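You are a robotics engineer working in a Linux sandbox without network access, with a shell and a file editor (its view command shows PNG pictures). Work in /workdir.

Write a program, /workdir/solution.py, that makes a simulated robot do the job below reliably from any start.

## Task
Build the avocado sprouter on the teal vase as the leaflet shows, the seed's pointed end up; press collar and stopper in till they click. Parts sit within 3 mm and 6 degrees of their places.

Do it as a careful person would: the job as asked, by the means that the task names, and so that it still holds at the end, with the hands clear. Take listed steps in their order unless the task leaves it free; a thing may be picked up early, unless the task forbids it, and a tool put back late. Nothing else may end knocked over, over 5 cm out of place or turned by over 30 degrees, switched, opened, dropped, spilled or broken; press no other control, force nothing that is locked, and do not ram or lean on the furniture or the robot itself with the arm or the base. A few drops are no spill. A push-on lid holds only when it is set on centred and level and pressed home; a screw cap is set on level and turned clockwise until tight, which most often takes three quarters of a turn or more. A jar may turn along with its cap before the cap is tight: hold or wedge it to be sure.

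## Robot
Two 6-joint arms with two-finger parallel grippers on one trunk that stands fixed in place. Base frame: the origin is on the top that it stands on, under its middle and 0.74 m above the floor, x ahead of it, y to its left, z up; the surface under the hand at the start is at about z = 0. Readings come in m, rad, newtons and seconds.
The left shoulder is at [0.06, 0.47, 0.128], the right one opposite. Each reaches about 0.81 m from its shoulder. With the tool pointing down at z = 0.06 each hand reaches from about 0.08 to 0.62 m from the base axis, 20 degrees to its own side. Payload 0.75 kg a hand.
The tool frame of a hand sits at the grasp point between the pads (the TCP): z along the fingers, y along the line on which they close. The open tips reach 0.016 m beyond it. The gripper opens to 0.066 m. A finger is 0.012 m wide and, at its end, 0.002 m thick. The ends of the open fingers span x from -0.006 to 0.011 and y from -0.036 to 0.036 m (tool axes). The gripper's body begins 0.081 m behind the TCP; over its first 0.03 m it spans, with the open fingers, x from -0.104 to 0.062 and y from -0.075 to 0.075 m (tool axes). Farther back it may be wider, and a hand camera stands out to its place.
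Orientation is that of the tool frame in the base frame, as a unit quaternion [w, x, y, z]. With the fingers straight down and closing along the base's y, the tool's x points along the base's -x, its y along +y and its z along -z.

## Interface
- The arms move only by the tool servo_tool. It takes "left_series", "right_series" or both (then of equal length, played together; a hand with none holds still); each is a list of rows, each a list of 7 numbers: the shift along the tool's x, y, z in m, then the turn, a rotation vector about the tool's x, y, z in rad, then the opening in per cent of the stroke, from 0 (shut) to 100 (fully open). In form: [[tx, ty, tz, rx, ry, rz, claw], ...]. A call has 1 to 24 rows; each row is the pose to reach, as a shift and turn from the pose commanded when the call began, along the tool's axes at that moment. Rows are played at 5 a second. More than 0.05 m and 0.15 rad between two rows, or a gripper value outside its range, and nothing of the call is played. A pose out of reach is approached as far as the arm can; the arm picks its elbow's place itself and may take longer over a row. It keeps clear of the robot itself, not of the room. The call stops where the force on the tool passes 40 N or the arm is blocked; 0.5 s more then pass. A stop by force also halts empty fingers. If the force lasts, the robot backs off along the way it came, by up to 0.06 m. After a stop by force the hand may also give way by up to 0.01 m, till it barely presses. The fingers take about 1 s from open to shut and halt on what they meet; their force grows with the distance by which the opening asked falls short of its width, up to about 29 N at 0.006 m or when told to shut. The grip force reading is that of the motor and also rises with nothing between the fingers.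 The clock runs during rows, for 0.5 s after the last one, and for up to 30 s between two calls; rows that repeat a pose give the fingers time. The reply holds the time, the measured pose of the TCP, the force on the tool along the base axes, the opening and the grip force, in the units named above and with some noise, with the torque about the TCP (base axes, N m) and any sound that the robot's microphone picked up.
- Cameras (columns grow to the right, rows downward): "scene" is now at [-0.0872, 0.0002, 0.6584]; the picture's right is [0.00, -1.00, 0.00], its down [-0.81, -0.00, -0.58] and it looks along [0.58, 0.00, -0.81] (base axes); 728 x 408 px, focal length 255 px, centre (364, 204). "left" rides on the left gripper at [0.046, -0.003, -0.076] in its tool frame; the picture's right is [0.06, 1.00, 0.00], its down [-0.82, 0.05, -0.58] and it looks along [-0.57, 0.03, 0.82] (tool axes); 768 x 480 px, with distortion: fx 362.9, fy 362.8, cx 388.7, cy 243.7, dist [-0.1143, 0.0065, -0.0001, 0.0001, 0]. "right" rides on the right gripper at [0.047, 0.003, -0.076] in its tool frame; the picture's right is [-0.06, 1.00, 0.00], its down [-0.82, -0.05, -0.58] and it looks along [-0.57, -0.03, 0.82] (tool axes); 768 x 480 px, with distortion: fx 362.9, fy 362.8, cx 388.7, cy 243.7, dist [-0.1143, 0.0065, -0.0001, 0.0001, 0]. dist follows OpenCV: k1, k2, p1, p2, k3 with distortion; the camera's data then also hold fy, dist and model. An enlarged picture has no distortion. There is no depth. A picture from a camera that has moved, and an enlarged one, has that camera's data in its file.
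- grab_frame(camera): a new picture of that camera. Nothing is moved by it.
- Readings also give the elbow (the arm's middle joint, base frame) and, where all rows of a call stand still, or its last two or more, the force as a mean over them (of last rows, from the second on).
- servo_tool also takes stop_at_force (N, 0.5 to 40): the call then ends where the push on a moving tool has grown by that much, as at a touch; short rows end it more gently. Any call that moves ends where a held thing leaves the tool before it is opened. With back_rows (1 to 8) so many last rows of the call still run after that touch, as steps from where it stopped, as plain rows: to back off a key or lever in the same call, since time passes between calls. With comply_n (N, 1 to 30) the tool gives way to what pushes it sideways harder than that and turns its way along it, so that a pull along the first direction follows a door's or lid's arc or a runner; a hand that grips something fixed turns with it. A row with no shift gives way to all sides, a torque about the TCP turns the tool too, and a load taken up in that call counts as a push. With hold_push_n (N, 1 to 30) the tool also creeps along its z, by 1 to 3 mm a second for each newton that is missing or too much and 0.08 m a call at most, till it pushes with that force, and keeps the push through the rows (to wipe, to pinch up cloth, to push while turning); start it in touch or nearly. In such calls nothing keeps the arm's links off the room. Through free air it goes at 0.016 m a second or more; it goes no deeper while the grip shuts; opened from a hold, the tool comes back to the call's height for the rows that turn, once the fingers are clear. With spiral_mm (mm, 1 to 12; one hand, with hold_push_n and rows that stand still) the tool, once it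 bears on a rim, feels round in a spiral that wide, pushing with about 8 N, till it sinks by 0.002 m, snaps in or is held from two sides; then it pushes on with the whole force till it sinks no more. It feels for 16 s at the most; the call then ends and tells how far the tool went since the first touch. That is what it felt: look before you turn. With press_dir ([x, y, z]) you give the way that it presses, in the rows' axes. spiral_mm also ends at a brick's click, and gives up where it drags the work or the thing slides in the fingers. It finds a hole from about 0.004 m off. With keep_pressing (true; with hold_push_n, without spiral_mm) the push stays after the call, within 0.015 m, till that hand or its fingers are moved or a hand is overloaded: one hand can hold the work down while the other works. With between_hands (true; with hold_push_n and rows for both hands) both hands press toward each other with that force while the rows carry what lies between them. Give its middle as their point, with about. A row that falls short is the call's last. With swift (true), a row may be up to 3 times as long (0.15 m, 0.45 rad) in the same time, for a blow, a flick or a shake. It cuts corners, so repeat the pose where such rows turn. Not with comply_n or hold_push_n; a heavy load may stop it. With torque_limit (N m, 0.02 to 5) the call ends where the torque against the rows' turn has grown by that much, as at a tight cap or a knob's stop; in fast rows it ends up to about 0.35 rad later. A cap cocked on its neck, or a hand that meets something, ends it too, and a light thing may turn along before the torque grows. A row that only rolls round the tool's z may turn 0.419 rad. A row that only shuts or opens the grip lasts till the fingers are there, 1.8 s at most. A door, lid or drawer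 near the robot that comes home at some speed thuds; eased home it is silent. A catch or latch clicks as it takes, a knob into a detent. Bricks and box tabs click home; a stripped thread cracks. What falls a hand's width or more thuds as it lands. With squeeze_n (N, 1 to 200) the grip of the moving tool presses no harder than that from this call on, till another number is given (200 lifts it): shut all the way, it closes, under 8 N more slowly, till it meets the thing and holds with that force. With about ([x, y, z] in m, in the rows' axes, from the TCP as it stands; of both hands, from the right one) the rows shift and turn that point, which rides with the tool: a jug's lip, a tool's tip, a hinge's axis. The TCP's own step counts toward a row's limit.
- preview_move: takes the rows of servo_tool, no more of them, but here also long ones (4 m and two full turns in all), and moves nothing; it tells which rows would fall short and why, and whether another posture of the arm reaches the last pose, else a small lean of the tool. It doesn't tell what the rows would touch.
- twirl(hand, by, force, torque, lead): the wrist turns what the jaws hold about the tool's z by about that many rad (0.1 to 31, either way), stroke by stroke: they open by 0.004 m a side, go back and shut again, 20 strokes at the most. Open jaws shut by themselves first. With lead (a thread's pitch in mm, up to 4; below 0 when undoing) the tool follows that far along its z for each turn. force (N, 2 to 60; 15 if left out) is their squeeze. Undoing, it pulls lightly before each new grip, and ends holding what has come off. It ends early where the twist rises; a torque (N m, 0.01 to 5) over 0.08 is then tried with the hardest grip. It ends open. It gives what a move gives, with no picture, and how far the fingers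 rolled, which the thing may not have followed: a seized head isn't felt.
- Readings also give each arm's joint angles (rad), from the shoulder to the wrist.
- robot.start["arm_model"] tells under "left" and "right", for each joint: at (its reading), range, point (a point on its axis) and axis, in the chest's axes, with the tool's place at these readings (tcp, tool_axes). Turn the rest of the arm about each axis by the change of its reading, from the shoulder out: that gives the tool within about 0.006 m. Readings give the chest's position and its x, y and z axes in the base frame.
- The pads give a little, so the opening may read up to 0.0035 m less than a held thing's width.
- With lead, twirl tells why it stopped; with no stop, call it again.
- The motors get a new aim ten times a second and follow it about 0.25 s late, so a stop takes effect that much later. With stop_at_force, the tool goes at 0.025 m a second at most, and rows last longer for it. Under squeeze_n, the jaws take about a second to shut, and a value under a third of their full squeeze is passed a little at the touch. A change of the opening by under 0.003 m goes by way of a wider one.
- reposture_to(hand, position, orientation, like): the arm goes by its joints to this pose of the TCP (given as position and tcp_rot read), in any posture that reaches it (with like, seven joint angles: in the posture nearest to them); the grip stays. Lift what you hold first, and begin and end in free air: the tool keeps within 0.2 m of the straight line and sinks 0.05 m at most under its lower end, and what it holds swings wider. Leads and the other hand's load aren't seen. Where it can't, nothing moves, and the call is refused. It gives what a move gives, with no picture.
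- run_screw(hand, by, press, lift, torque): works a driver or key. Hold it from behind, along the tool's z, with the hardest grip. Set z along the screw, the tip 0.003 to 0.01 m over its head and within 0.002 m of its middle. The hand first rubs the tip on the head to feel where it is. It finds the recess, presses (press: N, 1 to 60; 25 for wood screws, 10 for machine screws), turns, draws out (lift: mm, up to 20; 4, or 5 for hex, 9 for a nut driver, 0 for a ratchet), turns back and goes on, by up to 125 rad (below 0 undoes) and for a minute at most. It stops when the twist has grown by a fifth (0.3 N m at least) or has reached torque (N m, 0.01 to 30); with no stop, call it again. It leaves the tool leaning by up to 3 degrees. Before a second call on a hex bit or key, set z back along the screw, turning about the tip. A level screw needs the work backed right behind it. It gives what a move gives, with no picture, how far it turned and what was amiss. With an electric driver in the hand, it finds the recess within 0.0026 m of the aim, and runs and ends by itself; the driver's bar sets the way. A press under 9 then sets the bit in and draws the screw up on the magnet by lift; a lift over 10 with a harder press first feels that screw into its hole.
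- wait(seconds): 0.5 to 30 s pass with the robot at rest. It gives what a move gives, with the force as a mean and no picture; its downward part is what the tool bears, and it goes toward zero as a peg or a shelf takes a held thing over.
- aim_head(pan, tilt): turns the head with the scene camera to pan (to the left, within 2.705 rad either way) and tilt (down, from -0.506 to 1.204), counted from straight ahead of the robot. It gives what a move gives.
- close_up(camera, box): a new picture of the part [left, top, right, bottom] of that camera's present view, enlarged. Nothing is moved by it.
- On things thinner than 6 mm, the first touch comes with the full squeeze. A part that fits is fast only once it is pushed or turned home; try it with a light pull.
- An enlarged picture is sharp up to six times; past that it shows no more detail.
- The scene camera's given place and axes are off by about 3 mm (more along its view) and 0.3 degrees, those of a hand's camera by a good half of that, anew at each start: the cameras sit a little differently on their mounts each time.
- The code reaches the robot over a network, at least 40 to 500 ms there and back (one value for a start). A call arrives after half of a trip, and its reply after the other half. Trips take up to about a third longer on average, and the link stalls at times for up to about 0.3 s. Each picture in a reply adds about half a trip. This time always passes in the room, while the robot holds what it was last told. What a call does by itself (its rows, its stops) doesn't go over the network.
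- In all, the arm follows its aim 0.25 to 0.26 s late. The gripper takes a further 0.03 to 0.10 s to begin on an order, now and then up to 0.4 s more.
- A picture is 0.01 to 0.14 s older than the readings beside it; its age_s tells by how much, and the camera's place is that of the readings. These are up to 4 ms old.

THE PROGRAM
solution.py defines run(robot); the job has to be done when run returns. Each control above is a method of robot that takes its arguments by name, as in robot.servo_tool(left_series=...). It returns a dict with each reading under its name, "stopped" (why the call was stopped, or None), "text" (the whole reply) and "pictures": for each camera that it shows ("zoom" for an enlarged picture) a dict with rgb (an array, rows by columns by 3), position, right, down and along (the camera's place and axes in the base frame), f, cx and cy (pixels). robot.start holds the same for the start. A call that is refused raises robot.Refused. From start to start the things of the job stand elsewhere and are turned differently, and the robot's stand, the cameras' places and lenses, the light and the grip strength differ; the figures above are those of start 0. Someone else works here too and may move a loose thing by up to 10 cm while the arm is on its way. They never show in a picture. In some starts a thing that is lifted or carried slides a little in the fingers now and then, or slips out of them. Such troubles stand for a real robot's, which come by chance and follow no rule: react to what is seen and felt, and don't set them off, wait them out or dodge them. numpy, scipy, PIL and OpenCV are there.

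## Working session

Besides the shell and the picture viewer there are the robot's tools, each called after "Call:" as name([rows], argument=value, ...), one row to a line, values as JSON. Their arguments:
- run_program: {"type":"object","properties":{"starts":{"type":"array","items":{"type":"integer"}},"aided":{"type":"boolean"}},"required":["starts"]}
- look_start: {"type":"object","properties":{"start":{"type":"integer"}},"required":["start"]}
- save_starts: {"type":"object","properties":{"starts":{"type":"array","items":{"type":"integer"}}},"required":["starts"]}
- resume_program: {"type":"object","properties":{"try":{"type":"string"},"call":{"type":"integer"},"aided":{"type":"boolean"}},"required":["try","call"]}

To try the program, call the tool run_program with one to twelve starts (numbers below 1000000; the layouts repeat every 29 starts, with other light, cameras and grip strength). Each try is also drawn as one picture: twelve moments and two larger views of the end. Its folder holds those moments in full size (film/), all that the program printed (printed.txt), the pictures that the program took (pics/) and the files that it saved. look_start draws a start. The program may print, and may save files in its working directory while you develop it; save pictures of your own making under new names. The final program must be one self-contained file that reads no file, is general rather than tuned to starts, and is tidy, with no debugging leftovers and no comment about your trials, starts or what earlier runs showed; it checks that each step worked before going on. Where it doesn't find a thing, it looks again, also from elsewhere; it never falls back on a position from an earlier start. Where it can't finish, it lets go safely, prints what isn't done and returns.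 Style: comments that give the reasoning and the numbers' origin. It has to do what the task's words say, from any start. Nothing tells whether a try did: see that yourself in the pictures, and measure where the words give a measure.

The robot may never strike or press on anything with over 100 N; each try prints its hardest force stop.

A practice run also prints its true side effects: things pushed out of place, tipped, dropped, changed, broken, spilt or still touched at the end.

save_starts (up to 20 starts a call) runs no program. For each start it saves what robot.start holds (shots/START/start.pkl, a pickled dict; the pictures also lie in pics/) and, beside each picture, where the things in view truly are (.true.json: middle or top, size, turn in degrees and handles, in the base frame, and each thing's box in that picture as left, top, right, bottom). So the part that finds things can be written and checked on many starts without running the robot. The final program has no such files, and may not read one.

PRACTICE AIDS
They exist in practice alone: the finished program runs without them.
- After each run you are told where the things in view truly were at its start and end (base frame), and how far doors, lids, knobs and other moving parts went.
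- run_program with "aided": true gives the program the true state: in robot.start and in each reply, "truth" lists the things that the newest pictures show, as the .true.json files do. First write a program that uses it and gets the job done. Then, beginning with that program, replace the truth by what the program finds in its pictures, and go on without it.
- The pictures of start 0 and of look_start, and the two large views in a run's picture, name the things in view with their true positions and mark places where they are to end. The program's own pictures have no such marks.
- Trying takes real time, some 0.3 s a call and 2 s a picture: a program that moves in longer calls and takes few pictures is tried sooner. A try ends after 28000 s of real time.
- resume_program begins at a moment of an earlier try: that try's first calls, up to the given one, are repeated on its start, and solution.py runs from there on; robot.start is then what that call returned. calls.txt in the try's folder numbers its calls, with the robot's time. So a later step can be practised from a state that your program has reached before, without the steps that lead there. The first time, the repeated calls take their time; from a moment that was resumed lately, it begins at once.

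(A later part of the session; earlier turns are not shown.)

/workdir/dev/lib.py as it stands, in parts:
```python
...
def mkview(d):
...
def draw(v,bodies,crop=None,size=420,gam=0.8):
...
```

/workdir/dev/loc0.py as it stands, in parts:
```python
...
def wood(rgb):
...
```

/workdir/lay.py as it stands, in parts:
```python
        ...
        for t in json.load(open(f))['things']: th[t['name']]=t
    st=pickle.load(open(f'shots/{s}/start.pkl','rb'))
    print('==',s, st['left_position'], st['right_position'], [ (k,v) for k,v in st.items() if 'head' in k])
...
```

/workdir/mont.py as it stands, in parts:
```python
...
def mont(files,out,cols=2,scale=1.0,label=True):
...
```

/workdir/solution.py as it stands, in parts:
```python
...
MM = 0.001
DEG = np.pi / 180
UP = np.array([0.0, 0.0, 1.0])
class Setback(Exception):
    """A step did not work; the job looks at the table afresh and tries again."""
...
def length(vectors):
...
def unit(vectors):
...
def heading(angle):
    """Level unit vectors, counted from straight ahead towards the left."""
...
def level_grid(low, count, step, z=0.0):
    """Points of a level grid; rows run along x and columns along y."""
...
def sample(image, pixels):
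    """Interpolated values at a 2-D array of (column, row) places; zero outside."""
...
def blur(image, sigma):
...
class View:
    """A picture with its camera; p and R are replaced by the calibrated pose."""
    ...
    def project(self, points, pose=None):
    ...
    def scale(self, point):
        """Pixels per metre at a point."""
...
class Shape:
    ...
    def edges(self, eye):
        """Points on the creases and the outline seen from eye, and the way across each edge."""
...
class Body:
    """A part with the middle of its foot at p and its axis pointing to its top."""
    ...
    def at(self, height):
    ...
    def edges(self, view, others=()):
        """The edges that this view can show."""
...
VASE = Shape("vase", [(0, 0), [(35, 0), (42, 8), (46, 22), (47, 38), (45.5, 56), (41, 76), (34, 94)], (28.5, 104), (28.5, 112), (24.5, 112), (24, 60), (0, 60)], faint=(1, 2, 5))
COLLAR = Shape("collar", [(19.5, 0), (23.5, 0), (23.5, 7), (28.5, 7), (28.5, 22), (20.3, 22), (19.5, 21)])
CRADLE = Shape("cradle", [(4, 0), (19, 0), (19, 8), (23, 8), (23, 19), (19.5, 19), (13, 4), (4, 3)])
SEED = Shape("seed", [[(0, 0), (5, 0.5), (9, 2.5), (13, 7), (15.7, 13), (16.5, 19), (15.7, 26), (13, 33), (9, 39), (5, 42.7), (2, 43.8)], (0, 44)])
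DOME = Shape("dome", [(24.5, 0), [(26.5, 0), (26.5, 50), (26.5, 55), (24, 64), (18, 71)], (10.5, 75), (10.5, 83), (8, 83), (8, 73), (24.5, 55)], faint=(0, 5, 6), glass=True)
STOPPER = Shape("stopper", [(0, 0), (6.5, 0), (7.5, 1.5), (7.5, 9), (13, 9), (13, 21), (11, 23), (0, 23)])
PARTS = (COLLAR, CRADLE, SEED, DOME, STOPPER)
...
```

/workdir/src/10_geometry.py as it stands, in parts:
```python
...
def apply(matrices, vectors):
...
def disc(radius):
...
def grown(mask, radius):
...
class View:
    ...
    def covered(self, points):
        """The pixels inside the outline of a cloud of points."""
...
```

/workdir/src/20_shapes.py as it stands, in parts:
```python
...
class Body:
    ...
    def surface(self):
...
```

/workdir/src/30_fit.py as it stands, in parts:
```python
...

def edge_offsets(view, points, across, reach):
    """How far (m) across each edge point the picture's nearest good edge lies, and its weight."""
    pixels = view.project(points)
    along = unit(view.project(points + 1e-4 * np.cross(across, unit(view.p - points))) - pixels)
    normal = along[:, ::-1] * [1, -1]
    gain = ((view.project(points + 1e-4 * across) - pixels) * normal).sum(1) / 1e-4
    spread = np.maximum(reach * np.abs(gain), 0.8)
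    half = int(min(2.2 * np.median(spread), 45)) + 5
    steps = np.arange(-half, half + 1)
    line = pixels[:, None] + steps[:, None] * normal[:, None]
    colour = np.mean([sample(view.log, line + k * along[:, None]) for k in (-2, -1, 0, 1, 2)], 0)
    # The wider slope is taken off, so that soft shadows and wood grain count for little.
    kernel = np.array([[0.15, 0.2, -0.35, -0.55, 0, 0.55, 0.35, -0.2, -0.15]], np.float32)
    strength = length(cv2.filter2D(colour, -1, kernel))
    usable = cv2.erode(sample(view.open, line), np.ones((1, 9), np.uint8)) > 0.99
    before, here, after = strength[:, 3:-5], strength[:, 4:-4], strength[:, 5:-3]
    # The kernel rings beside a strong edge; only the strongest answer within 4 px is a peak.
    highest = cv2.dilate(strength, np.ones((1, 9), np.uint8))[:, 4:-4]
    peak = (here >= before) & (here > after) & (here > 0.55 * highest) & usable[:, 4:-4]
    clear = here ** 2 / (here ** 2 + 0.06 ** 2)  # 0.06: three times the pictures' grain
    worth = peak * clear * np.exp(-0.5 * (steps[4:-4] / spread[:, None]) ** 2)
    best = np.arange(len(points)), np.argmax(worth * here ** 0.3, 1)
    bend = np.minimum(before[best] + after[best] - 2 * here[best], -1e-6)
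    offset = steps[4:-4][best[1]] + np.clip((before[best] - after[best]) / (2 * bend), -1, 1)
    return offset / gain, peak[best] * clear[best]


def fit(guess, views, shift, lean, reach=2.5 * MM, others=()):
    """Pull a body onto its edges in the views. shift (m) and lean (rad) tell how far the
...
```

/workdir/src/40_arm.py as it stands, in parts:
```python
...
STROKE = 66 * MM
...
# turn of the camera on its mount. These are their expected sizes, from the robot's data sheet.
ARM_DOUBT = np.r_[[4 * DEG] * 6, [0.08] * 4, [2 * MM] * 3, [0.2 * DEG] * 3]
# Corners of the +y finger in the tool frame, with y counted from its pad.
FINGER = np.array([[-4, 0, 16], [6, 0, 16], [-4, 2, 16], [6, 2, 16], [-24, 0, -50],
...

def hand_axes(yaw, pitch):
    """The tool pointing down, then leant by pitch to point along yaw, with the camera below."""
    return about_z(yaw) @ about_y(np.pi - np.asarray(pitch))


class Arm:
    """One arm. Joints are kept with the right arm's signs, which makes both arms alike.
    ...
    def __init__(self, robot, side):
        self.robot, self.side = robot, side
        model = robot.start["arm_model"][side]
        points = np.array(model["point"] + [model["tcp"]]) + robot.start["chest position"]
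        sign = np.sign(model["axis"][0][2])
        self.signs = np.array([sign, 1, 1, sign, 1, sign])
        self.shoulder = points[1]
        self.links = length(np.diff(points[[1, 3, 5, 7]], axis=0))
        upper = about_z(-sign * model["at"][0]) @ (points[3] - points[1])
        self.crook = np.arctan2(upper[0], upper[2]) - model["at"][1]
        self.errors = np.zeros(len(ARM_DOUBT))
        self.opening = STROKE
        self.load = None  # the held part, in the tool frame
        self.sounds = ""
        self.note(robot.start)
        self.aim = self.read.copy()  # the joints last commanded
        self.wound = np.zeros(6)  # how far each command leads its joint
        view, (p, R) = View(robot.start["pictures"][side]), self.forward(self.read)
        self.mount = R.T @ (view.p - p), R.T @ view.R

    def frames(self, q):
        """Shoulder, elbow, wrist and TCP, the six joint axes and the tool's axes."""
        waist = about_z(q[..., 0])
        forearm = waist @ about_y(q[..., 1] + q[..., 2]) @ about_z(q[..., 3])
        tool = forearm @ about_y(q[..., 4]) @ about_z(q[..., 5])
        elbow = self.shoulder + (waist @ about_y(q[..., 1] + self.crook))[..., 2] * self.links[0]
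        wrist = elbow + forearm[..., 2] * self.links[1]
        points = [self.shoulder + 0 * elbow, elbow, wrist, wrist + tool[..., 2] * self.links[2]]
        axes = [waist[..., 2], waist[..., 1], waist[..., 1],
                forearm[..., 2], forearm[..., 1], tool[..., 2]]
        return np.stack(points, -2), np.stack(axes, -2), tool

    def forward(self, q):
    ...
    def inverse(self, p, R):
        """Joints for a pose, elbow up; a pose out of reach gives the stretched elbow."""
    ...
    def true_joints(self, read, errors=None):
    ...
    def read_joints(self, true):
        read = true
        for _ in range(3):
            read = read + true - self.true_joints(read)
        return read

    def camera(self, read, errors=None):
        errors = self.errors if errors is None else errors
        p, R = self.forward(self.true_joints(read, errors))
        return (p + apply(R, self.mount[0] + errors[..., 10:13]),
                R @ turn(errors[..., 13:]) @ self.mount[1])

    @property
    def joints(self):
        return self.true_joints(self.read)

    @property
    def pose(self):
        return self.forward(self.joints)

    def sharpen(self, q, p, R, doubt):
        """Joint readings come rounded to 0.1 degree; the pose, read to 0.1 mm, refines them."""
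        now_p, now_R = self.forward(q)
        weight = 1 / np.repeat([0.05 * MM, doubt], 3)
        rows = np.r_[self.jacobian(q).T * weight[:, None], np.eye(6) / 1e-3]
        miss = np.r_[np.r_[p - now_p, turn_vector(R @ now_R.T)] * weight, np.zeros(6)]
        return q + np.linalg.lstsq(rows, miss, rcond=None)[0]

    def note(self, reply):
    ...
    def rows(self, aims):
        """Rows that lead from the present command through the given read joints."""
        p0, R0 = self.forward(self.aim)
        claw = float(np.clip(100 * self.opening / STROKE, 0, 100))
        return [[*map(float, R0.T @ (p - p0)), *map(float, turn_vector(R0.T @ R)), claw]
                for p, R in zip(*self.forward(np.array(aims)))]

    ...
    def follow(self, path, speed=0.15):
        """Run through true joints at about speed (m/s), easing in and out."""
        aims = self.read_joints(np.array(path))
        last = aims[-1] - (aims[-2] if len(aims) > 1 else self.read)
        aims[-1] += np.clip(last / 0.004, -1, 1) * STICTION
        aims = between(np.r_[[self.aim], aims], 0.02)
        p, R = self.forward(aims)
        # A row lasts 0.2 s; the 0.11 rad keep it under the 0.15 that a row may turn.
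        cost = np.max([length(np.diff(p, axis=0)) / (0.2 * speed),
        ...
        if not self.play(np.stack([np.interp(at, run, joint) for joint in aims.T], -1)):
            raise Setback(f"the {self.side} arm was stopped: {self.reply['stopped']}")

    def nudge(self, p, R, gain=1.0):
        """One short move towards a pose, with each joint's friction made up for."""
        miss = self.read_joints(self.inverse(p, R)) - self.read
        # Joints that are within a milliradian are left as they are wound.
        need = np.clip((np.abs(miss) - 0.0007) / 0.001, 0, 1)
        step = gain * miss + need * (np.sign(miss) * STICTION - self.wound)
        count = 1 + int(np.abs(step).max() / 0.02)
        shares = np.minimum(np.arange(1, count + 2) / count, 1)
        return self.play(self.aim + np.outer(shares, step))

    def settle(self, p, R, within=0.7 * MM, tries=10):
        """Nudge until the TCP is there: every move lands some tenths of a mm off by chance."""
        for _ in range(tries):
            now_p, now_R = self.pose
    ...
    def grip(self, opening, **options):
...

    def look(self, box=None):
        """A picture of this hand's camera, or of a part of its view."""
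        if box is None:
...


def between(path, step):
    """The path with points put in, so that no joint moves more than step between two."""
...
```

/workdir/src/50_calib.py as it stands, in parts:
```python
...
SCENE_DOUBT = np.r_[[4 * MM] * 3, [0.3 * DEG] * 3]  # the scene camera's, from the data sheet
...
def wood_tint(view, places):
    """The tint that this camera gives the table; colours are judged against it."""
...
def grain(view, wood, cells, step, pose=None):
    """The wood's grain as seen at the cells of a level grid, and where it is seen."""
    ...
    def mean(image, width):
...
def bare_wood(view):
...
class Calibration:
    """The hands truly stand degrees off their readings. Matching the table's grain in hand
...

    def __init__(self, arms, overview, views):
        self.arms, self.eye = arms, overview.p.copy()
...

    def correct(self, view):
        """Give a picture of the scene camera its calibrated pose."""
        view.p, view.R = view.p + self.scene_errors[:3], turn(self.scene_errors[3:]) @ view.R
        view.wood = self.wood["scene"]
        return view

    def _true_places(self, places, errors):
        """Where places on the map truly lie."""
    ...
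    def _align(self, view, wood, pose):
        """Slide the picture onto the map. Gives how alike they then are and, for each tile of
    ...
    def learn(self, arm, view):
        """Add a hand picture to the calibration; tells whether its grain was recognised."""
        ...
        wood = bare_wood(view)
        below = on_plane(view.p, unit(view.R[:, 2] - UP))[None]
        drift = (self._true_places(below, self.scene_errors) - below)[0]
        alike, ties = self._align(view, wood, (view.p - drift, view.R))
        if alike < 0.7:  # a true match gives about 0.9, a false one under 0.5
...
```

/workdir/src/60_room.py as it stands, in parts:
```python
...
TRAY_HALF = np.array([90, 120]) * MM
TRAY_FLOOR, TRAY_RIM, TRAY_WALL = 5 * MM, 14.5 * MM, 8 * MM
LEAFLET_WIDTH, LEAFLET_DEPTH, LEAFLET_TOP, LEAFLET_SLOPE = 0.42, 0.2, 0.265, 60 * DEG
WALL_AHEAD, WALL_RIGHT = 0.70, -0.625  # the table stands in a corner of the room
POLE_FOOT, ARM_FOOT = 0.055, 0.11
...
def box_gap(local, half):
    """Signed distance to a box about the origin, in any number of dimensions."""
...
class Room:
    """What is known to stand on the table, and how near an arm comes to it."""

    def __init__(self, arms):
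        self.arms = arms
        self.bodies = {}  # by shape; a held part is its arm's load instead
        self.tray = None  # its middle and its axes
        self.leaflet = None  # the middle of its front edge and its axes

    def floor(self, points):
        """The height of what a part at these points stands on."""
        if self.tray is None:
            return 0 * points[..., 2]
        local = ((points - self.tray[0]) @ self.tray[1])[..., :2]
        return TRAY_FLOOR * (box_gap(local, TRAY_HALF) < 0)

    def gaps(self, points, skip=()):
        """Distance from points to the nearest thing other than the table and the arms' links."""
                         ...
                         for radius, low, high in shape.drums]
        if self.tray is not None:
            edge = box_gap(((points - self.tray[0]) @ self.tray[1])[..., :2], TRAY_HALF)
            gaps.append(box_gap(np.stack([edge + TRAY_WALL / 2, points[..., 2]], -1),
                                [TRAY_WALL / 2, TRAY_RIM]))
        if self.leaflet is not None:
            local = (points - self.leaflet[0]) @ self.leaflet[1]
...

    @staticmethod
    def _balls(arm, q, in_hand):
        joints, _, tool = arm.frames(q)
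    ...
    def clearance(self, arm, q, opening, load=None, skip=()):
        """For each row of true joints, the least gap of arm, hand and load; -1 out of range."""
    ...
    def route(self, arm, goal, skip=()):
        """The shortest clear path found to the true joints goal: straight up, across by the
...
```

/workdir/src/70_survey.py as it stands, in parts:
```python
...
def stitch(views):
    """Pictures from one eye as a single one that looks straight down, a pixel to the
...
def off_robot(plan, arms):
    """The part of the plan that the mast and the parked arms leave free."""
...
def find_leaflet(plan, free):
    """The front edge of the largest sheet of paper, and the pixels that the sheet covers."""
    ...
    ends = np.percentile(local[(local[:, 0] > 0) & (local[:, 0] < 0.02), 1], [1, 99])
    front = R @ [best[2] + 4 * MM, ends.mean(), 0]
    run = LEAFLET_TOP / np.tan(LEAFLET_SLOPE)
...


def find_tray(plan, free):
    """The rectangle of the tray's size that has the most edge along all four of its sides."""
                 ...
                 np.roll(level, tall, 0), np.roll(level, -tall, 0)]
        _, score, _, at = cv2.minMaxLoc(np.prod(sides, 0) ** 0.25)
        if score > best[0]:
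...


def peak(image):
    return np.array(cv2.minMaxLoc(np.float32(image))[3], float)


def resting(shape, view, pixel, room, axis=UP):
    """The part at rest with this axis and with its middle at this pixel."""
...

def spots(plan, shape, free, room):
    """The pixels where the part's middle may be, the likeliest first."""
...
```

```bash
cd /workdir && python3 - <<'E'
s=open('src/30_fit.py').read()
s=s.replace('''def edge_offsets(view, points, across, reach):
    """How far (m) across each edge point the picture's nearest good edge lies, and its weight."""
    pixels = view.project(points)
    along = unit(view.project(points + 1e-4 * np.cross(across, unit(view.p - points))) - pixels)
''','''def edge_pixels(view, points, across):
    """Where edge points show, and the way that their edges run in the picture."""
    pixels = view.project(points)
    ahead = view.project(points + 1e-4 * np.cross(across, unit(view.p - points)))
    return pixels, unit(ahead - pixels)


def slide(bodies, view, reach, others=()):
    """Each body moved level, by up to reach, to where most of its edges meet one that runs
    the same way. This is good to a millimetre or two, which is near enough for fit."""
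    shrink = min(1.0, 1.3 / (view.scale(bodies[0].middle) * MM))
    small, usable = (cv2.resize(image, None, fx=shrink, fy=shrink, interpolation=cv2.INTER_AREA)
                     for image in (view.log, view.open))
    down, right = np.gradient(blur(small, 0.6), axis=(0, 1))
    # Squared as complex numbers, slopes are the same whichever side of the edge is brighter.
    ways = ((down - 1j * right) ** 2).sum(2) * (cv2.erode(usable, disc(2)) > 0.99)
    ways /= np.abs(ways) + 0.05 ** 2
    field = blur(np.dstack([ways.real, ways.imag]).astype(np.float32), 1.3)
    count = 2 * int(reach / (1.3 * MM)) + 1
    shifts = level_grid([-reach, -reach], (count, count), 2 * reach / (count - 1)).reshape(-1, 3)
    moved = []
    for body in bodies:
        points, across = (part[::2] for part in body.edges(view, others))
        if len(points) > 8:
            along = (edge_pixels(view, points, across)[1] @ [1, 1j]) ** 2
            found = sample(field, (view.project(points + shifts[:, None]) + 0.5) * shrink - 0.5)
            match = (found[..., 0] @ along.real + found[..., 1] @ along.imag) / len(points)
            body = Body(body.shape, body.p + shifts[np.argmax(match)], body.axis, match.max())
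        moved.append(body)
    return moved


def edge_offsets(view, points, across, reach):
    """How far (m) across each edge point the picture's nearest good edge lies, and its weight."""
    pixels, along = edge_pixels(view, points, across)
''')
open('src/30_fit.py','w').write(s)
s=open('src/70_survey.py').read()
a=s.index("    for _ in range(3):\n        pixel = peak")
s=s[:a]+'''    width = (int(1.6 * shape.radius / MM) | 1,) * 2
    for _ in range(3):
        _, share, _, pixel = cv2.minMaxLoc(cv2.blur(cv2.blur(evidence, width), width))
        print("  spot", shape.name, round(share, 2))  # DEBUG
        if share < 0.05:
            return
        yield pixel
        cv2.circle(evidence, pixel, width[0], 0, -1)
'''
s=s.replace('''def peak(image):
    return np.array(cv2.minMaxLoc(np.float32(image))[3], float)


''','')
s=s.replace("best[2] + 4 * MM","best[2] - 3 * MM").replace("np.prod(sides, 0) ** 0.25","np.abs(np.prod(sides, 0)) ** 0.25")
open('src/70_survey.py','w').write(s)

s=open('src/50_calib.py').read()
a=s.index("    def __init__(self, arms, overview"); b=s.index("    def correct")
s=s[:a]+'''    def __init__(self, arms):
        self.arms = arms
        self.scene_errors = np.zeros(6)
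        self.records = []
        self.wood = {}  # by camera
        self.eye = self.lines = self.seen = self.bare = None

    def chart(self, plan, bare):
        """Make the map, from a picture that has not been corrected yet."""
        self.eye = plan.p
        self.lines, self.seen = grain(plan, bare_wood(plan) * bare, plan.cells, MM)
        self.bare = plan.cells[::8, ::8][self.seen[::8, ::8] > 0]

'''+s[b:]
s=s.replace('''        view.wood = self.wood["scene"]\n''','''        view.wood = self.wood.get("scene")\n''')
s=s.replace('''        drift = (self._true_places(below, self.scene_errors) - below)[0]
        alike, ties = self._align(view, wood, (view.p - drift, view.R))''','''        alike, ties = self._align(view, wood, (view.p - self.drift(below), view.R))''').replace("unit(view.R[:, 2] - UP))[None]","unit(view.R[:, 2] - UP))")
s=s.replace('''    @staticmethod
    def _patch''','''    def drift(self, place):
        """How far the table's true place lies from this place on the map."""
        place = place[None] * [1, 1, 0]
        return (self._true_places(place, self.scene_errors) - place)[0]

    @staticmethod
    def _patch''')
open('src/50_calib.py','w').write(s)

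s=open('src/40_arm.py').read()
s=s.replace('''            raise Setback(f"the {self.side} arm was stopped: {self.reply['stopped']}")

    def nudge''','''            raise Setback(f"the {self.side} arm was stopped: {self.reply['stopped']}")
        # In free air the command leads by the friction alone; this keeps errors from adding up.
        self.aim = self.read + self.wound

    def bend(self):
        """Draw a stretched arm in, level and slowly, since its joints move fast there."""
        for _ in range(4):
            if self.read[2] < 0.85:
                p, R = self.forward(self.aim)
                step = R.T @ (2 * MM * UP - 5 * MM * heading(self.read[0]))
                rows = [[*map(float, step * k), 0, 0, 0, self.claw] for k in (1, 2, 3, 4, 5, 6, 6)]
                self.note(self.robot.servo_tool(**{self.side + "_series": rows}))
                self.aim = self.read.copy()

    def nudge''')
s=s.replace('''        claw = float(np.clip(100 * self.opening / STROKE, 0, 100))
''','').replace("R0.T @ R)), claw]","R0.T @ R)), self.claw]")
s=s.replace('''    def sharpen(''','''    @property
    def claw(self):
        return float(np.clip(100 * self.opening / STROKE, 0, 100))

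    def sharpen(''')
open('src/40_arm.py','w').write(s)
E
cat > src/80_scout.py <<'E'


# ------------------------------------------------------------------ looking round

# Joints with the hand high over the arm's own side of the table, out of the head's view.
PARKED = np.array([0, -0.45, 1.55, 0, 1.7, 0])
# Place, yaw and pitch of the left hand for calibration: they set every joint well apart.
CALIBRATION_POSES = (([0.25, 0.25, 0.22], -50, 0), ([0.18, 0.15, 0.16], -130, 10),
                     ([0.2, 0.22, 0.16], 10, 30))
RESTING_AXES = [UP, -UP, *heading(np.arange(12) * np.pi / 6)]


class Scout:
    """Keeps the room's picture of the table up to date."""

    def __init__(self, robot):
        self.robot = robot
        self.arms = [Arm(robot, "left"), Arm(robot, "right")]
        self.room = Room(self.arms)
        self.calibration = Calibration(self.arms)
        self.overview = None

    def go(self, arm, goal, skip=()):
        arm.bend()
        arm.follow(*self.room.route(arm, goal, skip))

    def zoom(self, points):
        """The head's enlarged picture of these points."""
        pixels = self.overview.project(np.array(points))
        low = np.clip(pixels.min(0), 0, self.overview.size - 20)
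        high = np.clip(pixels.max(0), low + 20, self.overview.size)
        reply = self.robot.close_up(camera="scene", box=[int(v) for v in (*low, *high)])
        return self.calibration.correct(View(reply["pictures"]["zoom"]))

    def zoom_on(self, body):
        span = body.shape.height / 2 + 0.06
        return self.zoom(body.middle + np.outer([-span, span], self.overview.R @ [1, 1, 0]))

    def recognise(self, shape, middle, views, reach):
        """How a loose part lies near this point: the way of resting that fits the views best."""
        others = [body for body in self.room.bodies.values() if body.shape is not shape
                  and length(body.middle - middle) < 0.25]
        pixel = views[0].project(middle)
        guesses = [resting(shape, views[0], pixel, self.room, axis)
                   for axis in (RESTING_AXES if shape is not VASE else [UP])]
        guesses = slide(guesses, views[0], reach, others)
        guesses[2:] = sorted(guesses[2:], key=lambda body: -body.score)[:3]
        found = []
        for guess in guesses:
            standing = abs(guess.axis[2]) > 0.5
            lean = [2, 2, 0] if standing else [4, 4, 10]
            found.append(fit(guess, views, np.array([2, 2, 0.7]) * MM, np.array(lean) * DEG,
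                             others=others))
        print("   ", shape.name, [round(b.score, 2) for b in found])  # DEBUG
        return max(found, key=lambda body: body.score + 0.05 * (body.axis[2] > 0.5))

    def survey(self):
        """Find the leaflet, the tray, the vase and the loose parts; gives the plan and its
        bare table."""
        room = self.room
        plan = stitch([self.zoom([[x, y, 0] for x in xs for y in ys])
                       for xs in ((-0.09, 0.22), (0.2, 0.7)) for ys in ((-0.5, -0.04), (-0.06, 0.4))])
        # Between the two arms' feet most of what the head sees is table.
        middle = level_grid([0.05, -0.3], (30, 65), 10 * MM).reshape(-1, 3)
        plan.wood = self.calibration.wood["scene"] = wood_tint(plan, middle)
        free = off_robot(plan, self.arms)
        room.leaflet, sheet = find_leaflet(plan, free)
        free &= ~sheet & (plan.cells[..., 0] < WALL_AHEAD)
        room.tray = find_tray(plan, free)
        beyond_tray = room.beyond_tray(plan.cells)
        room.bodies = {}
        for shape in (VASE, CRADLE, STOPPER, SEED, DOME, COLLAR):
            area = free & (np.abs(beyond_tray + 2 * MM) > 10 * MM) if shape is COLLAR else free
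            for pixel in spots(plan, shape, area):
                guess = resting(shape, plan, pixel, room)
                body = self.recognise(shape, guess.middle, [self.zoom_on(guess)], 25 * MM)
                if body.score > 0.3:
                    room.bodies[shape] = body
                    free &= ~grown(plan.covered(body.surface()), 6)
                    break
        return plan, free & (beyond_tray > 15 * MM)

    def begin(self):
        for arm in self.arms:
            arm.bend()
            arm.follow([arm.joints + [0, -0.3, 0, 0, 0, 0], PARKED])
        self.robot.aim_head(pan=0.0, tilt=1.1)
        self.overview = View(self.robot.grab_frame(camera="scene")["pictures"]["scene"])
        self.calibration.chart(*self.survey())
        for arm in self.arms:
            mirror = np.sign(arm.shoulder[1])
            for place, yaw, pitch in CALIBRATION_POSES:
                R = hand_axes(mirror * yaw * DEG, pitch * DEG)
                for rise in (0, 0.04, 0.08):
                    q = arm.inverse(np.array(place) * [1, mirror, 1] + rise * UP, R)
                    if self.room.clearance(arm, q, STROKE) > 0.04:
                        self.go(arm, q)
                        self.calibration.learn(arm, arm.look())
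                        break
            self.go(arm, PARKED)
        room = self.room
        for place in [body.p for body in room.bodies.values()] + \
                [thing[0] for thing in (room.tray, room.leaflet) if thing]:
            place += self.calibration.drift(place)
E
python3 - <<'E'
s=open('/workdir/src/60_room.py').read()
a=s.index("    def floor("); b=s.index("    def gaps(")
s=s[:a]+'''    def beyond_tray(self, points):
        if self.tray is None:
            return 1 + 0 * points[..., 2]
        return box_gap(((points - self.tray[0]) @ self.tray[1])[..., :2], TRAY_HALF)

    def floor(self, points):
        """The height of what a part at these points stands on."""
        return TRAY_FLOOR * (self.beyond_tray(points) < 0)

'''+s[b:]
a=s.index("        if self.tray is not None:\n            edge"); b=s.index("        if self.leaflet is not None")
s=s[:a]+'''        across_rim = np.stack([self.beyond_tray(points) + TRAY_WALL / 2, points[..., 2]], -1)
        gaps.append(box_gap(across_rim, [TRAY_WALL / 2, TRAY_RIM]))
'''+s[b:]
s=s.replace("WALL_AHEAD, WALL_RIGHT = 0.70, -0.625","WALL_AHEAD, WALL_RIGHT = 0.61, -0.625")
open('/workdir/src/60_room.py','w').write(s)
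s=open('/workdir/src/70_survey.py').read()
s=s.replace("def spots(plan, shape, free, room)","def spots(plan, shape, free)")
open('/workdir/src/70_survey.py','w').write(s)
E
cat > dev/e6.py <<'E'
import pickle,time
def run(robot):
    t0=time.process_time()
    S=Scout(robot); S.begin(); room=S.room; C=S.calibration; arms=S.arms; log=[]
    print('cpu',time.process_time()-t0)
    for s,b in room.bodies.items(): print(s.name,np.round(b.middle,4),np.round(b.axis,2))
    print(room.tray[0])
    for a,sg in zip(arms,(1,-1)):
        S.go(a,a.inverse(np.array([.2,.25*sg,.2]),hand_axes(-sg,0)))
        for o in (66,45,25,5):
            a.grip(o*MM); v=a.look([150,60,620,354]); log.append(('finger',a.side,v,a.width))
        a.grip(STROKE); log.append(('finger',a.side,a.look(),a.width))
        for s in (VASE,)+PARTS:
            b=room.bodies[s]
            if (b.p[1]>-0.05)!=(sg>0): continue
            for k,(pi,dy) in enumerate(((0,0),(25,40),(50,-30),(55,40))):
                tgt=b.middle if s.height<.05 else b.at(s.height*.8); az=np.arctan2(*(tgt-a.shoulder)[1::-1])
                for d in (0,15,-15,30,-30,45,-45,60,-60,80,-80):
                    R=hand_axes(az+(dy+d)*DEG,pi*DEG); p=tgt-R[:,2]*(s.radius+.015)+UP*(.012 if pi>30 else .02); q=a.inverse(p,R)
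                    if room.clearance(a,q[None],STROKE)[0]>.008: break
                else: print('none',s.name,pi); continue
                try: S.go(a,q)
                except Setback as e: print(e); continue
                e0=a.pose[0]-p; print(s.name,pi,np.round(e0/MM,1))
                if pi<30: C.learn(a,a.look())
                v=a.look([150,0,620,294] if s.height<.05 else [80,0,690,380]); log.append((s.name,a.side,v,b.p))
        S.go(a,PARKED)
    out=[]
    for n,c,v,x in log:
        a=arms[c=='right']; v.p,v.R=a.camera(v.read); v.tool=a.forward(a.true_joints(v.read))
        d=dict(v.__dict__); del d['log']; d['open']=d['open'].astype(bool); out.append((n,c,d,x))
    print(np.round(C.scene_errors/SCENE_DOUBT,2)); [print(np.round(a.errors/ARM_DOUBT,2)) for a in arms]
    pickle.dump(out,open('views.pkl','wb'))
E
cat src/*.py dev/e6.py > solution.py
```

```text
(no output)
```

Call:
run_program(starts=[31], aided=true)

```text
start 31: the program ran to its end; ended at 303 s after 127 calls; force stops 0; side effects: none; picture: runs/010_start31/film.png
truly, at the start (base frame, m): sprouting vase middle [0.204, 0.077, 0.056], turned 73.0 degrees; seed cradle middle [0.184, -0.033, 0.01], turned -63.0 degrees; avocado seed middle [0.417, -0.289, 0.022], turned 138.0 degrees; glass dome middle [0.246, -0.398, 0.042], turned 156.0 degrees; cork collar middle [0.257, -0.22, 0.016], turned 124.0 degrees; vent stopper middle [0.101, -0.18, 0.012], turned -116.0 degrees; sprouter leaflet middle [0.504, 0.031, 0.133], turned -93.0 degrees; sprouter parts tray middle [0.222, -0.22, 0.007], turned -90.0 degrees
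truly, at the end (base frame, m): sprouting vase middle [0.204, 0.077, 0.056], turned 73.0 degrees; seed cradle middle [0.184, -0.033, 0.01], turned -63.0 degrees; avocado seed middle [0.417, -0.289, 0.022], turned 138.0 degrees; glass dome middle [0.246, -0.398, 0.042], turned 156.0 degrees; cork collar middle [0.257, -0.22, 0.016], turned 124.0 degrees; vent stopper middle [0.101, -0.18, 0.012], turned -116.0 degrees; sprouter parts tray middle [0.222, -0.22, 0.007], turned -90.0 degrees
loat32(0.23), np.float32(0.32), np.float32(0.28), np.float32(0.19)]
  spot collar 0.38
    collar [np.float32(0.65), np.float32(0.38), np.float32(0.35), np.float32(0.28), np.float32(0.3)]
learn left 0.0 0 
learn left 0.93 34 moved [ -5.5 -12.6  -2.7] [-2.68 -3.03 -3.08] rms 0.2
learn left 0.0 0 
learn right 0.97 31 moved [3.  1.8 0.9] [-1.69  0.29  0.32] rms 0.18
learn right 0.95 35 moved [ 1.1 -2.7  1.9] [ 0.17 -0.02  0.01] rms 0.18
learn right 0.49 8 
cpu 21.806097036999997
vase [0.2012 0.0745 0.0562] [0.02 0.   1.  ]
cradle [ 0.1851 -0.034   0.0094] [-0.03  0.01  1.  ]
stopper [ 0.1016 -0.1803  0.0113] [ 0.01 -0.    1.  ]
seed [ 0.4165 -0.2899  0.0221] [ 0.01 -0.    1.  ]
dome [ 0.2447 -0.3974  0.0415] [0.01 0.01 1.  ]
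collar [ 0.2571 -0.2206  0.0159] [-0.03  0.01  1.  ]
[ 0.22289343 -0.22056048  0.        ]
vase 0 [0.5 2.9 0.7]
learn left 0.95 28 moved [8.8 4.2 2.1] [-0.08  0.01 -0.01] rms 0.19
vase 25 [ 0.3 -0.5 -1.3]
learn left 0.96 27 moved [ 1.6 -1.5  0.5] [ 0.14 -0.5  -0.04] rms 0.2
vase 50 [ 0.6 -0.4  0.6]
vase 55 [ 1.6 -0.5  0.8]
cradle 0 [-2.2  0.7  0.3]
learn left 0.89 17 moved [ 1.4  0.2 -1.2] [ 0.03  0.05 -0.06] rms 0.22
cradle 25 [0.8 0.5 1.5]
learn left 0.78 11 moved [ 0.3 -0.2 -0.1] [ 0.   -0.02 -0.  ] rms 0.24
none cradle 50
none cradle 55
collar 0 [0.3 1.5 5.3]
learn right 0.96 15 moved [ 1.3 -0.3  0.2] [-0.03  0.05 -0.02] rms 0.25
collar 25 [ 0.7  1.2 -0. ]
learn right 0.91 13 moved [ 0.7 -0.6 -0.6] [-0.16  0.04 -0.  ] rms 0.28
collar 50 [ 1.8 -1.4 -0.7]
collar 55 [-2.6  2.8 -0. ]
seed 0 [-0.2 -1.4 -1.9]
learn right 0.91 21 moved [-3.9  1.4  0.4] [-0.09  0.15 -0.26] rms 0.31
seed 25 [-1.2  1.  -0.7]
learn right 0.92 16 moved [-0.6  1.2  0.2] [ 0.1   0.07 -0.04] rms 0.32
seed 50 [ 2.1 -0.6  0.7]
seed 55 [-1.2  1.4  1.2]
dome 0 [ 1.8  1.  -0.9]
learn right 0.96 29 moved [-0.6 -0.3 -0.2] [ 0.08 -0.07 -0.02] rms 0.32
dome 25 [-2.3  1.  -2.4]
learn right 0.96 28 moved [-0.6  0.6 -0.4] [ 0.1  -0.1  -0.05] rms 0.33
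dome 50 [ 1.4 -3.3  2. ]
dome 55 [-0.1  3.1 -0.4]
stopper 0 [ 2.6 -2.9 -0.7]
learn right 0.88 18 moved [ 0.  -0.4 -0. ] [-0.04  0.01 -0.02] rms 0.32
stopper 25 [-2.1 -0.2 -0.5]
learn right 0.92 21 moved [ 0.1 -0.2 -0. ] [ 0.   -0.01 -0.  ] rms 0.32
stopper 50 [1.1 1.1 1.3]
stopper 55 [-1.1  0.1  0.5]
[ 0.5   0.09  1.81  0.3   0.57 -2.18]
[-0.4  -0.01 -0.09  0.41 -0.82  0.6  -0.04  0.29 -0.64 -0.06 -1.19  0.7
  0.82  0.58 -1.6  -0.02]
[-0.16  0.13 -0.11 -0.15  0.46 -0.08 -0.05 -0.26 -0.06 -0.25 -0.22 -0.28
  0.04  0.78  0.06  0.02]
```

```bash
cd /workdir && head -14 runs/010_start31/printed.txt | sed 's/np.float32//g'; ls runs/010_start31/pics/*.png | head -24 | xargs -n1 basename | tr '\n' ' '; python3 mont.py /tmp/v/a.png 3 0.6 $(ls runs/010_start31/pics/*_{left,right}.png | grep -v 000_ | sort | head -6)
```

```text
tray 0.076
  spot vase 0.58
    vase [(0.8)]
  spot cradle 0.7
    cradle [(0.68), (0.45), (0.39), (0.39), (0.36)]
  spot stopper 0.72
    stopper [(0.94), (0.39), (0.42), (0.35), (0.34)]
  spot seed 0.79
    seed [(0.7), (0.7), (0.71), (0.67), (0.58)]
  spot dome 0.87
    dome [(0.51), (0.23), (0.32), (0.28), (0.19)]
  spot collar 0.38
    collar [(0.65), (0.38), (0.35), (0.28), (0.3)]
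learn left 0.0 0 
000_left.png 000_right.png 000_scene.png 007_scene.png 008_zoom.png 009_zoom.png 010_zoom.png 011_zoom.png 012_zoom.png 013_zoom.png 014_zoom.png 016_zoom.png 017_zoom.png 018_zoom.png 021_left.png 024_left.png 028_left.png 032_right.png 035_right.png 039_right.png 045_zoom.png 047_zoom.png 049_zoom.png 052_zoom.png 
```

View /tmp/v/a.png

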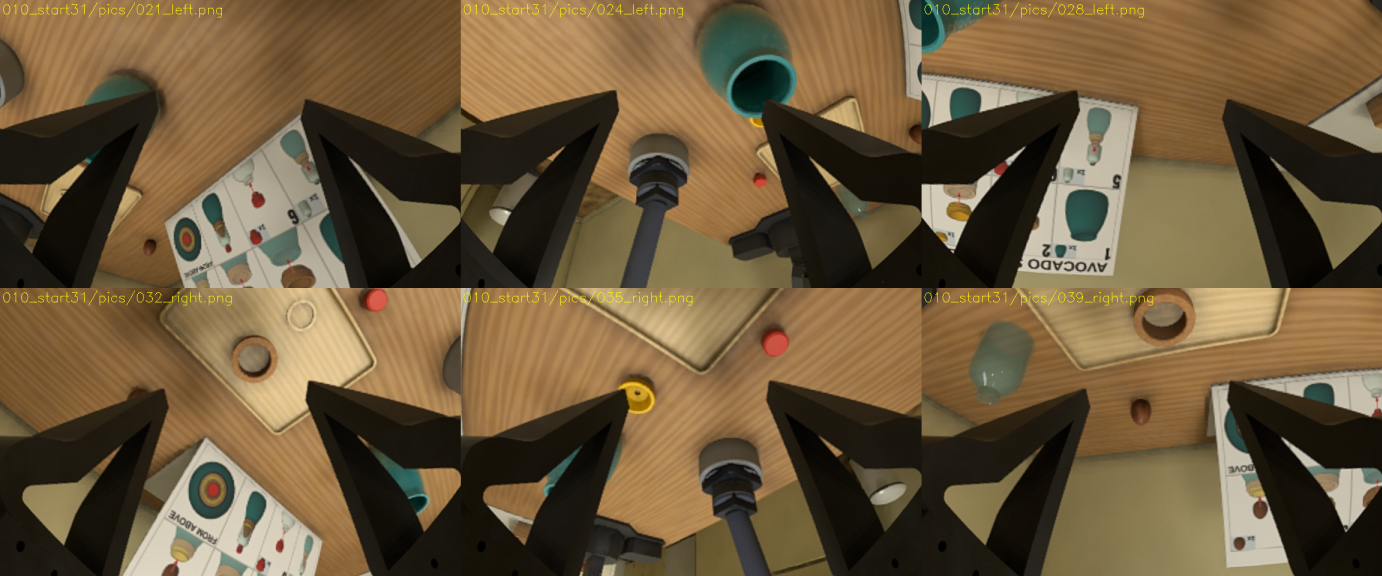

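```bash
cd /workdir && cat > dev/f1.py <<'E'
exec(open('/workdir/dev/lib.py').read())
L=pickle.load(open('runs/010_start31/views.pkl','rb'))
ims=[]
for n,c,d,x in L:
    if n=='finger' and c=='right' and not d['radial'].any():
        v=mkview(d); print(x,v.focal,v.centre,v.size); ims.append(draw(v,[],gam=0.5))
mont(ims,'/tmp/v/a.png',2,0.9)
E
python3 dev/f1.py
```

```text
0.0661 [540.5 540.5] [390.4 301.9] [768 480]
0.0451 [540.5 540.5] [390.4 301.9] [768 480]
0.0251 [540.5 540.5] [390.4 301.9] [768 480]
0.0058 [540.5 540.5] [390.4 301.9] [768 480]
```

View /tmp/v/a.png

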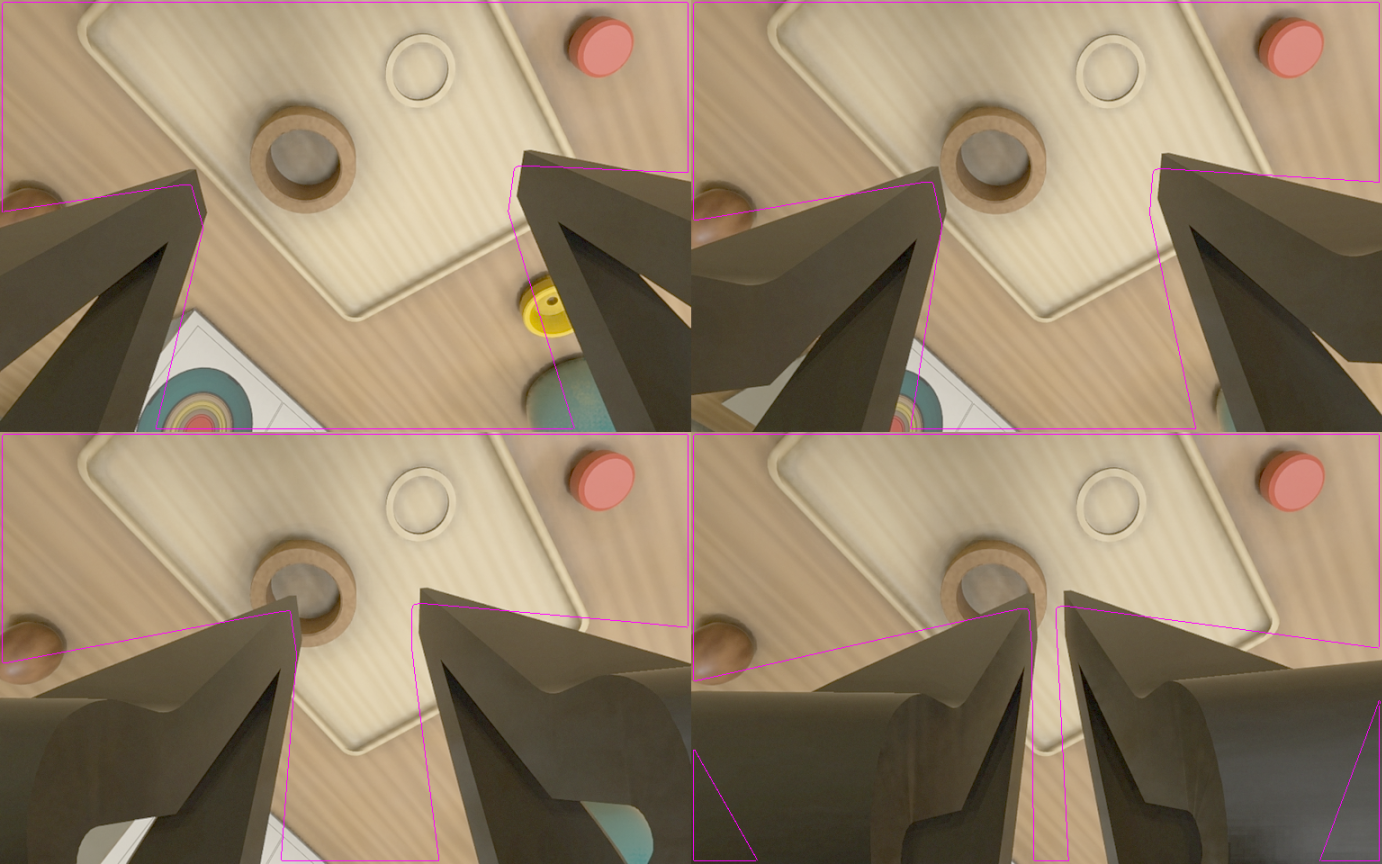

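```bash
cd /workdir && cat > dev/f2.py <<'E'
exec(open('/workdir/dev/lib.py').read())
from scipy.optimize import least_squares
L=pickle.load(open('runs/010_start31/views.pkl','rb'))
vs=[(mkview(d),x) for n,c,d,x in L if n=='finger' and c=='right' and not d['radial'].any()]
for v,x in vs:
    p,R=v.tool; v.p,v.R=R.T@(v.p-p),R.T@v.R
print(v.p/MM)
off=[(0,0),(691,0),(0,432),(691,432)]
D={'A':[[(196,170),(524,151)],[(938,167),(1163,154)],[(296,596),(421,588)],[(1034,594),(1065,591)]],
'B':[[(206,212),(517,194)],[(946,210),(1158,198)],[(301,638),(419,632)]],
'low':[[(137,428),(612,428)],[(895,428),(1239,428)],[(268,860),(477,860)],[(1025,860),(1103,860)]],
'out':[[(0,219),(690,182)],[(692,250),(1382,210)],[(35,697),(690,667)],[(812,691),(1290,667)]],
'notch':[[(167,243),(559,223)],[(916,240),(1190,226)],[(280,670),(442,661)],[(1024,667),(1080,664)]]}
def res(z):
    dy=z[0]; P=dict(A=z[1:4],B=z[4:7],notch=z[7:10]); r=[]
    for k,obs in D.items():
        for (v,w),o,pair in zip(vs,off,obs):
            for sg,px in zip((-1,1),pair):
                px=(np.array(px)-o)/.9
                f=lambda q: v.project((np.array(q)*MM+[0,w/2,0])*[1,sg,1]+[0,dy*MM,0])
                if k in P: r+=list(f(P[k])-px)
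                else:
                    a,b=(f(P['B']),f([z[10],z[11],-50])) if k=='low' else (f(P['A']+[0,1.7,0]),f([z[12],z[13],-50]))
                    d=unit(b-a); e=px-a; r.append(d[0]*e[1]-d[1]*e[0])
    return r
s=least_squares(res,[0,6,0,16,-4,0,16,0,0,0,-24,0,30,22]); print(s.x,np.std(s.fun))
E
python3 dev/f2.py
```

```text
[ 46.48   2.06 -76.02]
[  0.83   8.4    0.17  17.34  -0.8   -0.13  16.36   2.01   2.05  -0.78 -22.43   4.82  22.46  29.75] 2.203532113761849
```

```bash
cd /workdir && cat > dev/f3.py <<'E'
exec(open('/workdir/dev/lib.py').read())
F=np.array([[-0.8,0,16.5],[8.4,0,17.2],[-0.8,1.7,16.5],[8.4,1.7,17.2],[-22.4,4.8,-50],[0,0,0],[0,0,0],[22.5,29.75,-50]])*MM
class Fingers:
    height=0.0
    def __init__(self,width): self.width=width
    def edges(self,eye):
        P=[];N=[]
        for side in(-1,1):
            c=(F+[0,self.width/2,0])*[1,side,1]
            for a,b,part in((0,1,.85),(0,4,.4),(3,7,.4)):
                P.append(c[a]+np.outer(np.linspace(.15*part,part,20),c[b]-c[a])); N.append(unit(np.cross(c[b]-c[a],eye-P[-1])))
        return np.concatenate(P),np.concatenate(N)
    def hides(self,p,e): return np.zeros(len(p),bool)
class Rb: pass
out={'left':[],'right':[]}
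for s in range(29):
    rb=Rb(); rb.start=pickle.load(open(f'shots/{s}/start.pkl','rb'))
    for side in out:
        a=Arm(rb,side); v=View(rb.start['pictures'][side]); v.p,v.R=a.mount
        b=slide([Body(Fingers(a.width),[0,0,0])],v,8*MM)[0]; b=fit(b,[v],3*MM,0,reach=1.5*MM); out[side].append([*b.p/MM,b.score,*a.mount[0]/MM])
for k,o in out.items(): o=np.array(o); print(k,o.mean(0),o.std(0),np.sort(o[:,3])[:5]); print(np.corrcoef(o[:,:3].T))
L=pickle.load(open('runs/010_start31/views.pkl','rb'))
for n,c,d,x in L:
    if n=='finger':
        v=mkview(d); p,R=v.tool; v.p,v.R=R.T@(v.p-p),R.T@v.R; v.open[3:-3,3:-3]=1
        b=slide([Body(Fingers(x),[0,0,0])],v,8*MM)[0]; b=fit(b,[v],3*MM,0,reach=1.5*MM); print(c,x,b.p/MM,b.score)
E
python3 dev/f3.py
```

```text
left [  0.16  -0.37  -1.36   0.95  46.78  -2.92 -76.64] [2.28 1.49 1.9  0.05 1.14 1.19 0.2 ] [0.76 0.81 0.84 0.93 0.94]
[[ 1.   -0.27 -0.43]
 [-0.27  1.    0.11]
 [-0.43  0.11  1.  ]]
right [ -0.23  -0.12  -1.81   0.96  46.35   2.76 -76.49] [1.36 1.07 2.05 0.08 0.41 0.24 0.17] [0.57 0.9  0.91 0.93 0.95]
[[ 1.   -0.28 -0.46]
 [-0.28  1.    0.14]
 [-0.46  0.14  1.  ]]
left 0.0659 [-1.24  1.13 -1.87] 0.99593216
left 0.0449 [-1.17  1.13 -1.95] 0.9947336
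left 0.025 [-1.31  1.14 -1.54] 0.9597261
left 0.0063 [-3.08  1.19  2.88] 0.9459972
left 0.0661 [-1.19  0.93 -1.96] 0.9808811
right 0.0661 [-0.04  0.61  0.5 ] 0.9950603
right 0.0451 [-0.02  0.62  0.5 ] 0.9968901
right 0.0251 [-0.11  0.65  0.77] 0.94304407
right 0.0058 [ 0.62  0.66 -1.01] 0.82362074
right 0.0661 [0.17 0.46 0.02] 0.9801491
```

```bash
cd /workdir && python3 - <<'E'
s=open('src/40_arm.py').read()
a=s.index("# Corners of the +y finger"); b=s.index("def hand_axes")
s=s[:a]+'''# Corners of the +y finger's tip and root in the tool frame, with y counted from its pad;
# triangulated from the hand camera at four openings.
FINGER = np.array([[-0.8, 0, 15], [8.4, 0, 15.6], [-0.8, 1.7, 15], [8.4, 1.7, 15.6],
                   [-22.4, 4.8, -51.6], [22, 4.8, -51.6], [-22, 20, -51.6], [22.5, 29.8, -51.6]]) * MM


class Fingers:
    """The outline of both fingers in the tool frame, in a form that fit takes for a shape."""
    height = 0.0

    def __init__(self, width):
        self.corners = np.array([(FINGER + [0, width / 2, 0]) * [1, side, 1] for side in (-1, 1)])

    def edges(self, eye):
        starts = self.corners[:, [0, 0, 3]]
        runs = (self.corners[:, [1, 4, 7]] - starts) * [[0.85], [0.4], [0.4]]
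        points = starts + np.multiply.outer(np.linspace(0.15, 1, 20), runs)
        return points.reshape(-1, 3), unit(np.cross(runs, eye - points)).reshape(-1, 3)

    @staticmethod
    def hides(points, eye):
        return np.zeros(len(points), bool)


'''+s[b:]
s=s.replace("[2 * MM] * 3, [0.2 * DEG] * 3]","[0.5 * MM] * 3, [0.2 * DEG] * 3]")
a=s.index('        view, (p, R) = View(robot.start'); b=s.index("    def frames")
s=s[:a]+'''        self.mount = None  # the camera's place and axes in the tool frame, as read
        self.remount = np.zeros(3)  # and how far it truly sits from there

'''+s[b:]
s=s.replace("apply(R, self.mount[0] + errors","apply(R, self.mount[0] + self.remount + errors")
a=s.index("    def look("); b=s.index("def between")
s=s[:a]+'''    def picture(self, box):
        if box is None:
            return View(self.robot.grab_frame(camera=self.side)["pictures"][self.side])
        return View(self.robot.close_up(camera=self.side, box=box)["pictures"]["zoom"])

    def sight_fingers(self):
        """The camera sits some 2 mm off on its mount; where the fingers show tells how."""
        view, (p, R) = self.picture([150, 60, 620, 354]), self.forward(self.read)
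        self.mount = view.p, view.R = R.T @ (view.p - p), R.T @ view.R
        fingers, = slide([Body(Fingers(self.width), np.zeros(3))], view, 8 * MM)
        fingers = fit(fingers, [view], 3 * MM, 0, reach=1.5 * MM)
        print("fingers", self.side, np.round(fingers.p / MM, 1), fingers.score)  # DEBUG
        if fingers.score > 0.8:
            self.remount = -fingers.p
        return fingers.score > 0.8

    def look(self, box=None):
        """A picture of this hand's camera, or of a part of its view."""
        view = self.picture(box)
        R = view.R @ self.mount[1].T
        view.read = self.read = self.sharpen(self.read, view.p - R @ self.mount[0], R, 3e-4)
        view.p, view.R = self.mount[0] + self.remount, self.mount[1]
        shares = np.linspace(0, 1, 9)[:, None, None, None]
        for corners in Fingers(self.width).corners:
            view.open[grown(view.covered(corners * shares + corners[:, None] * (1 - shares)), 2)] = 0
        view.p, view.R = self.camera(self.read)
        return view


'''+s[b:]
open('src/40_arm.py','w').write(s)
E
cat > dev/g1.py <<'E'
exec(open('/workdir/dev/lib.py').read())
L=pickle.load(open('runs/010_start31/views.pkl','rb'))
SH={s.name:s for s in (VASE,)+PARTS}
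ims=[]
for n,c,d,x in L:
    if n in sys.argv[1:]:
        v=mkview(d); s=SH[n]; x=x.copy(); x[2]=0.005*(x[2]>0.003)
        b=fit(slide([Body(s,x)],v,6*MM)[0],[v],np.array([3,3,.5])*MM,0); print(n,b.p/MM,b.score)
        c=(b.middle,s.radius*1.4) if s.height<.05 else (b.at(s.height*.7),s.height*.55)
        if n=='seed': c=(b.middle,.027)
        ims.append(draw(v,[b],c,size=460,gam=.6))
mont(ims,'/tmp/v/a.png',3 if len(ims)<7 else 4,1 if len(ims)<7 else .8)
E
python3 dev/g1.py vase dome
```

```text
vase [207.66  76.47   0.4 ] 0.6445409
vase [206.76  77.58   0.13] 0.6579009
vase [208.24  76.26  -0.25] 0.48378822
vase [205.98  78.11  -0.44] 0.5619065
dome [ 242.94 -400.52    0.27] 0.47758266
dome [ 243.39 -400.71   -0.06] 0.44131938
dome [ 244.84 -401.2     0.08] 0.34643838
dome [ 241.11 -399.77    0.24] 0.44503498
```

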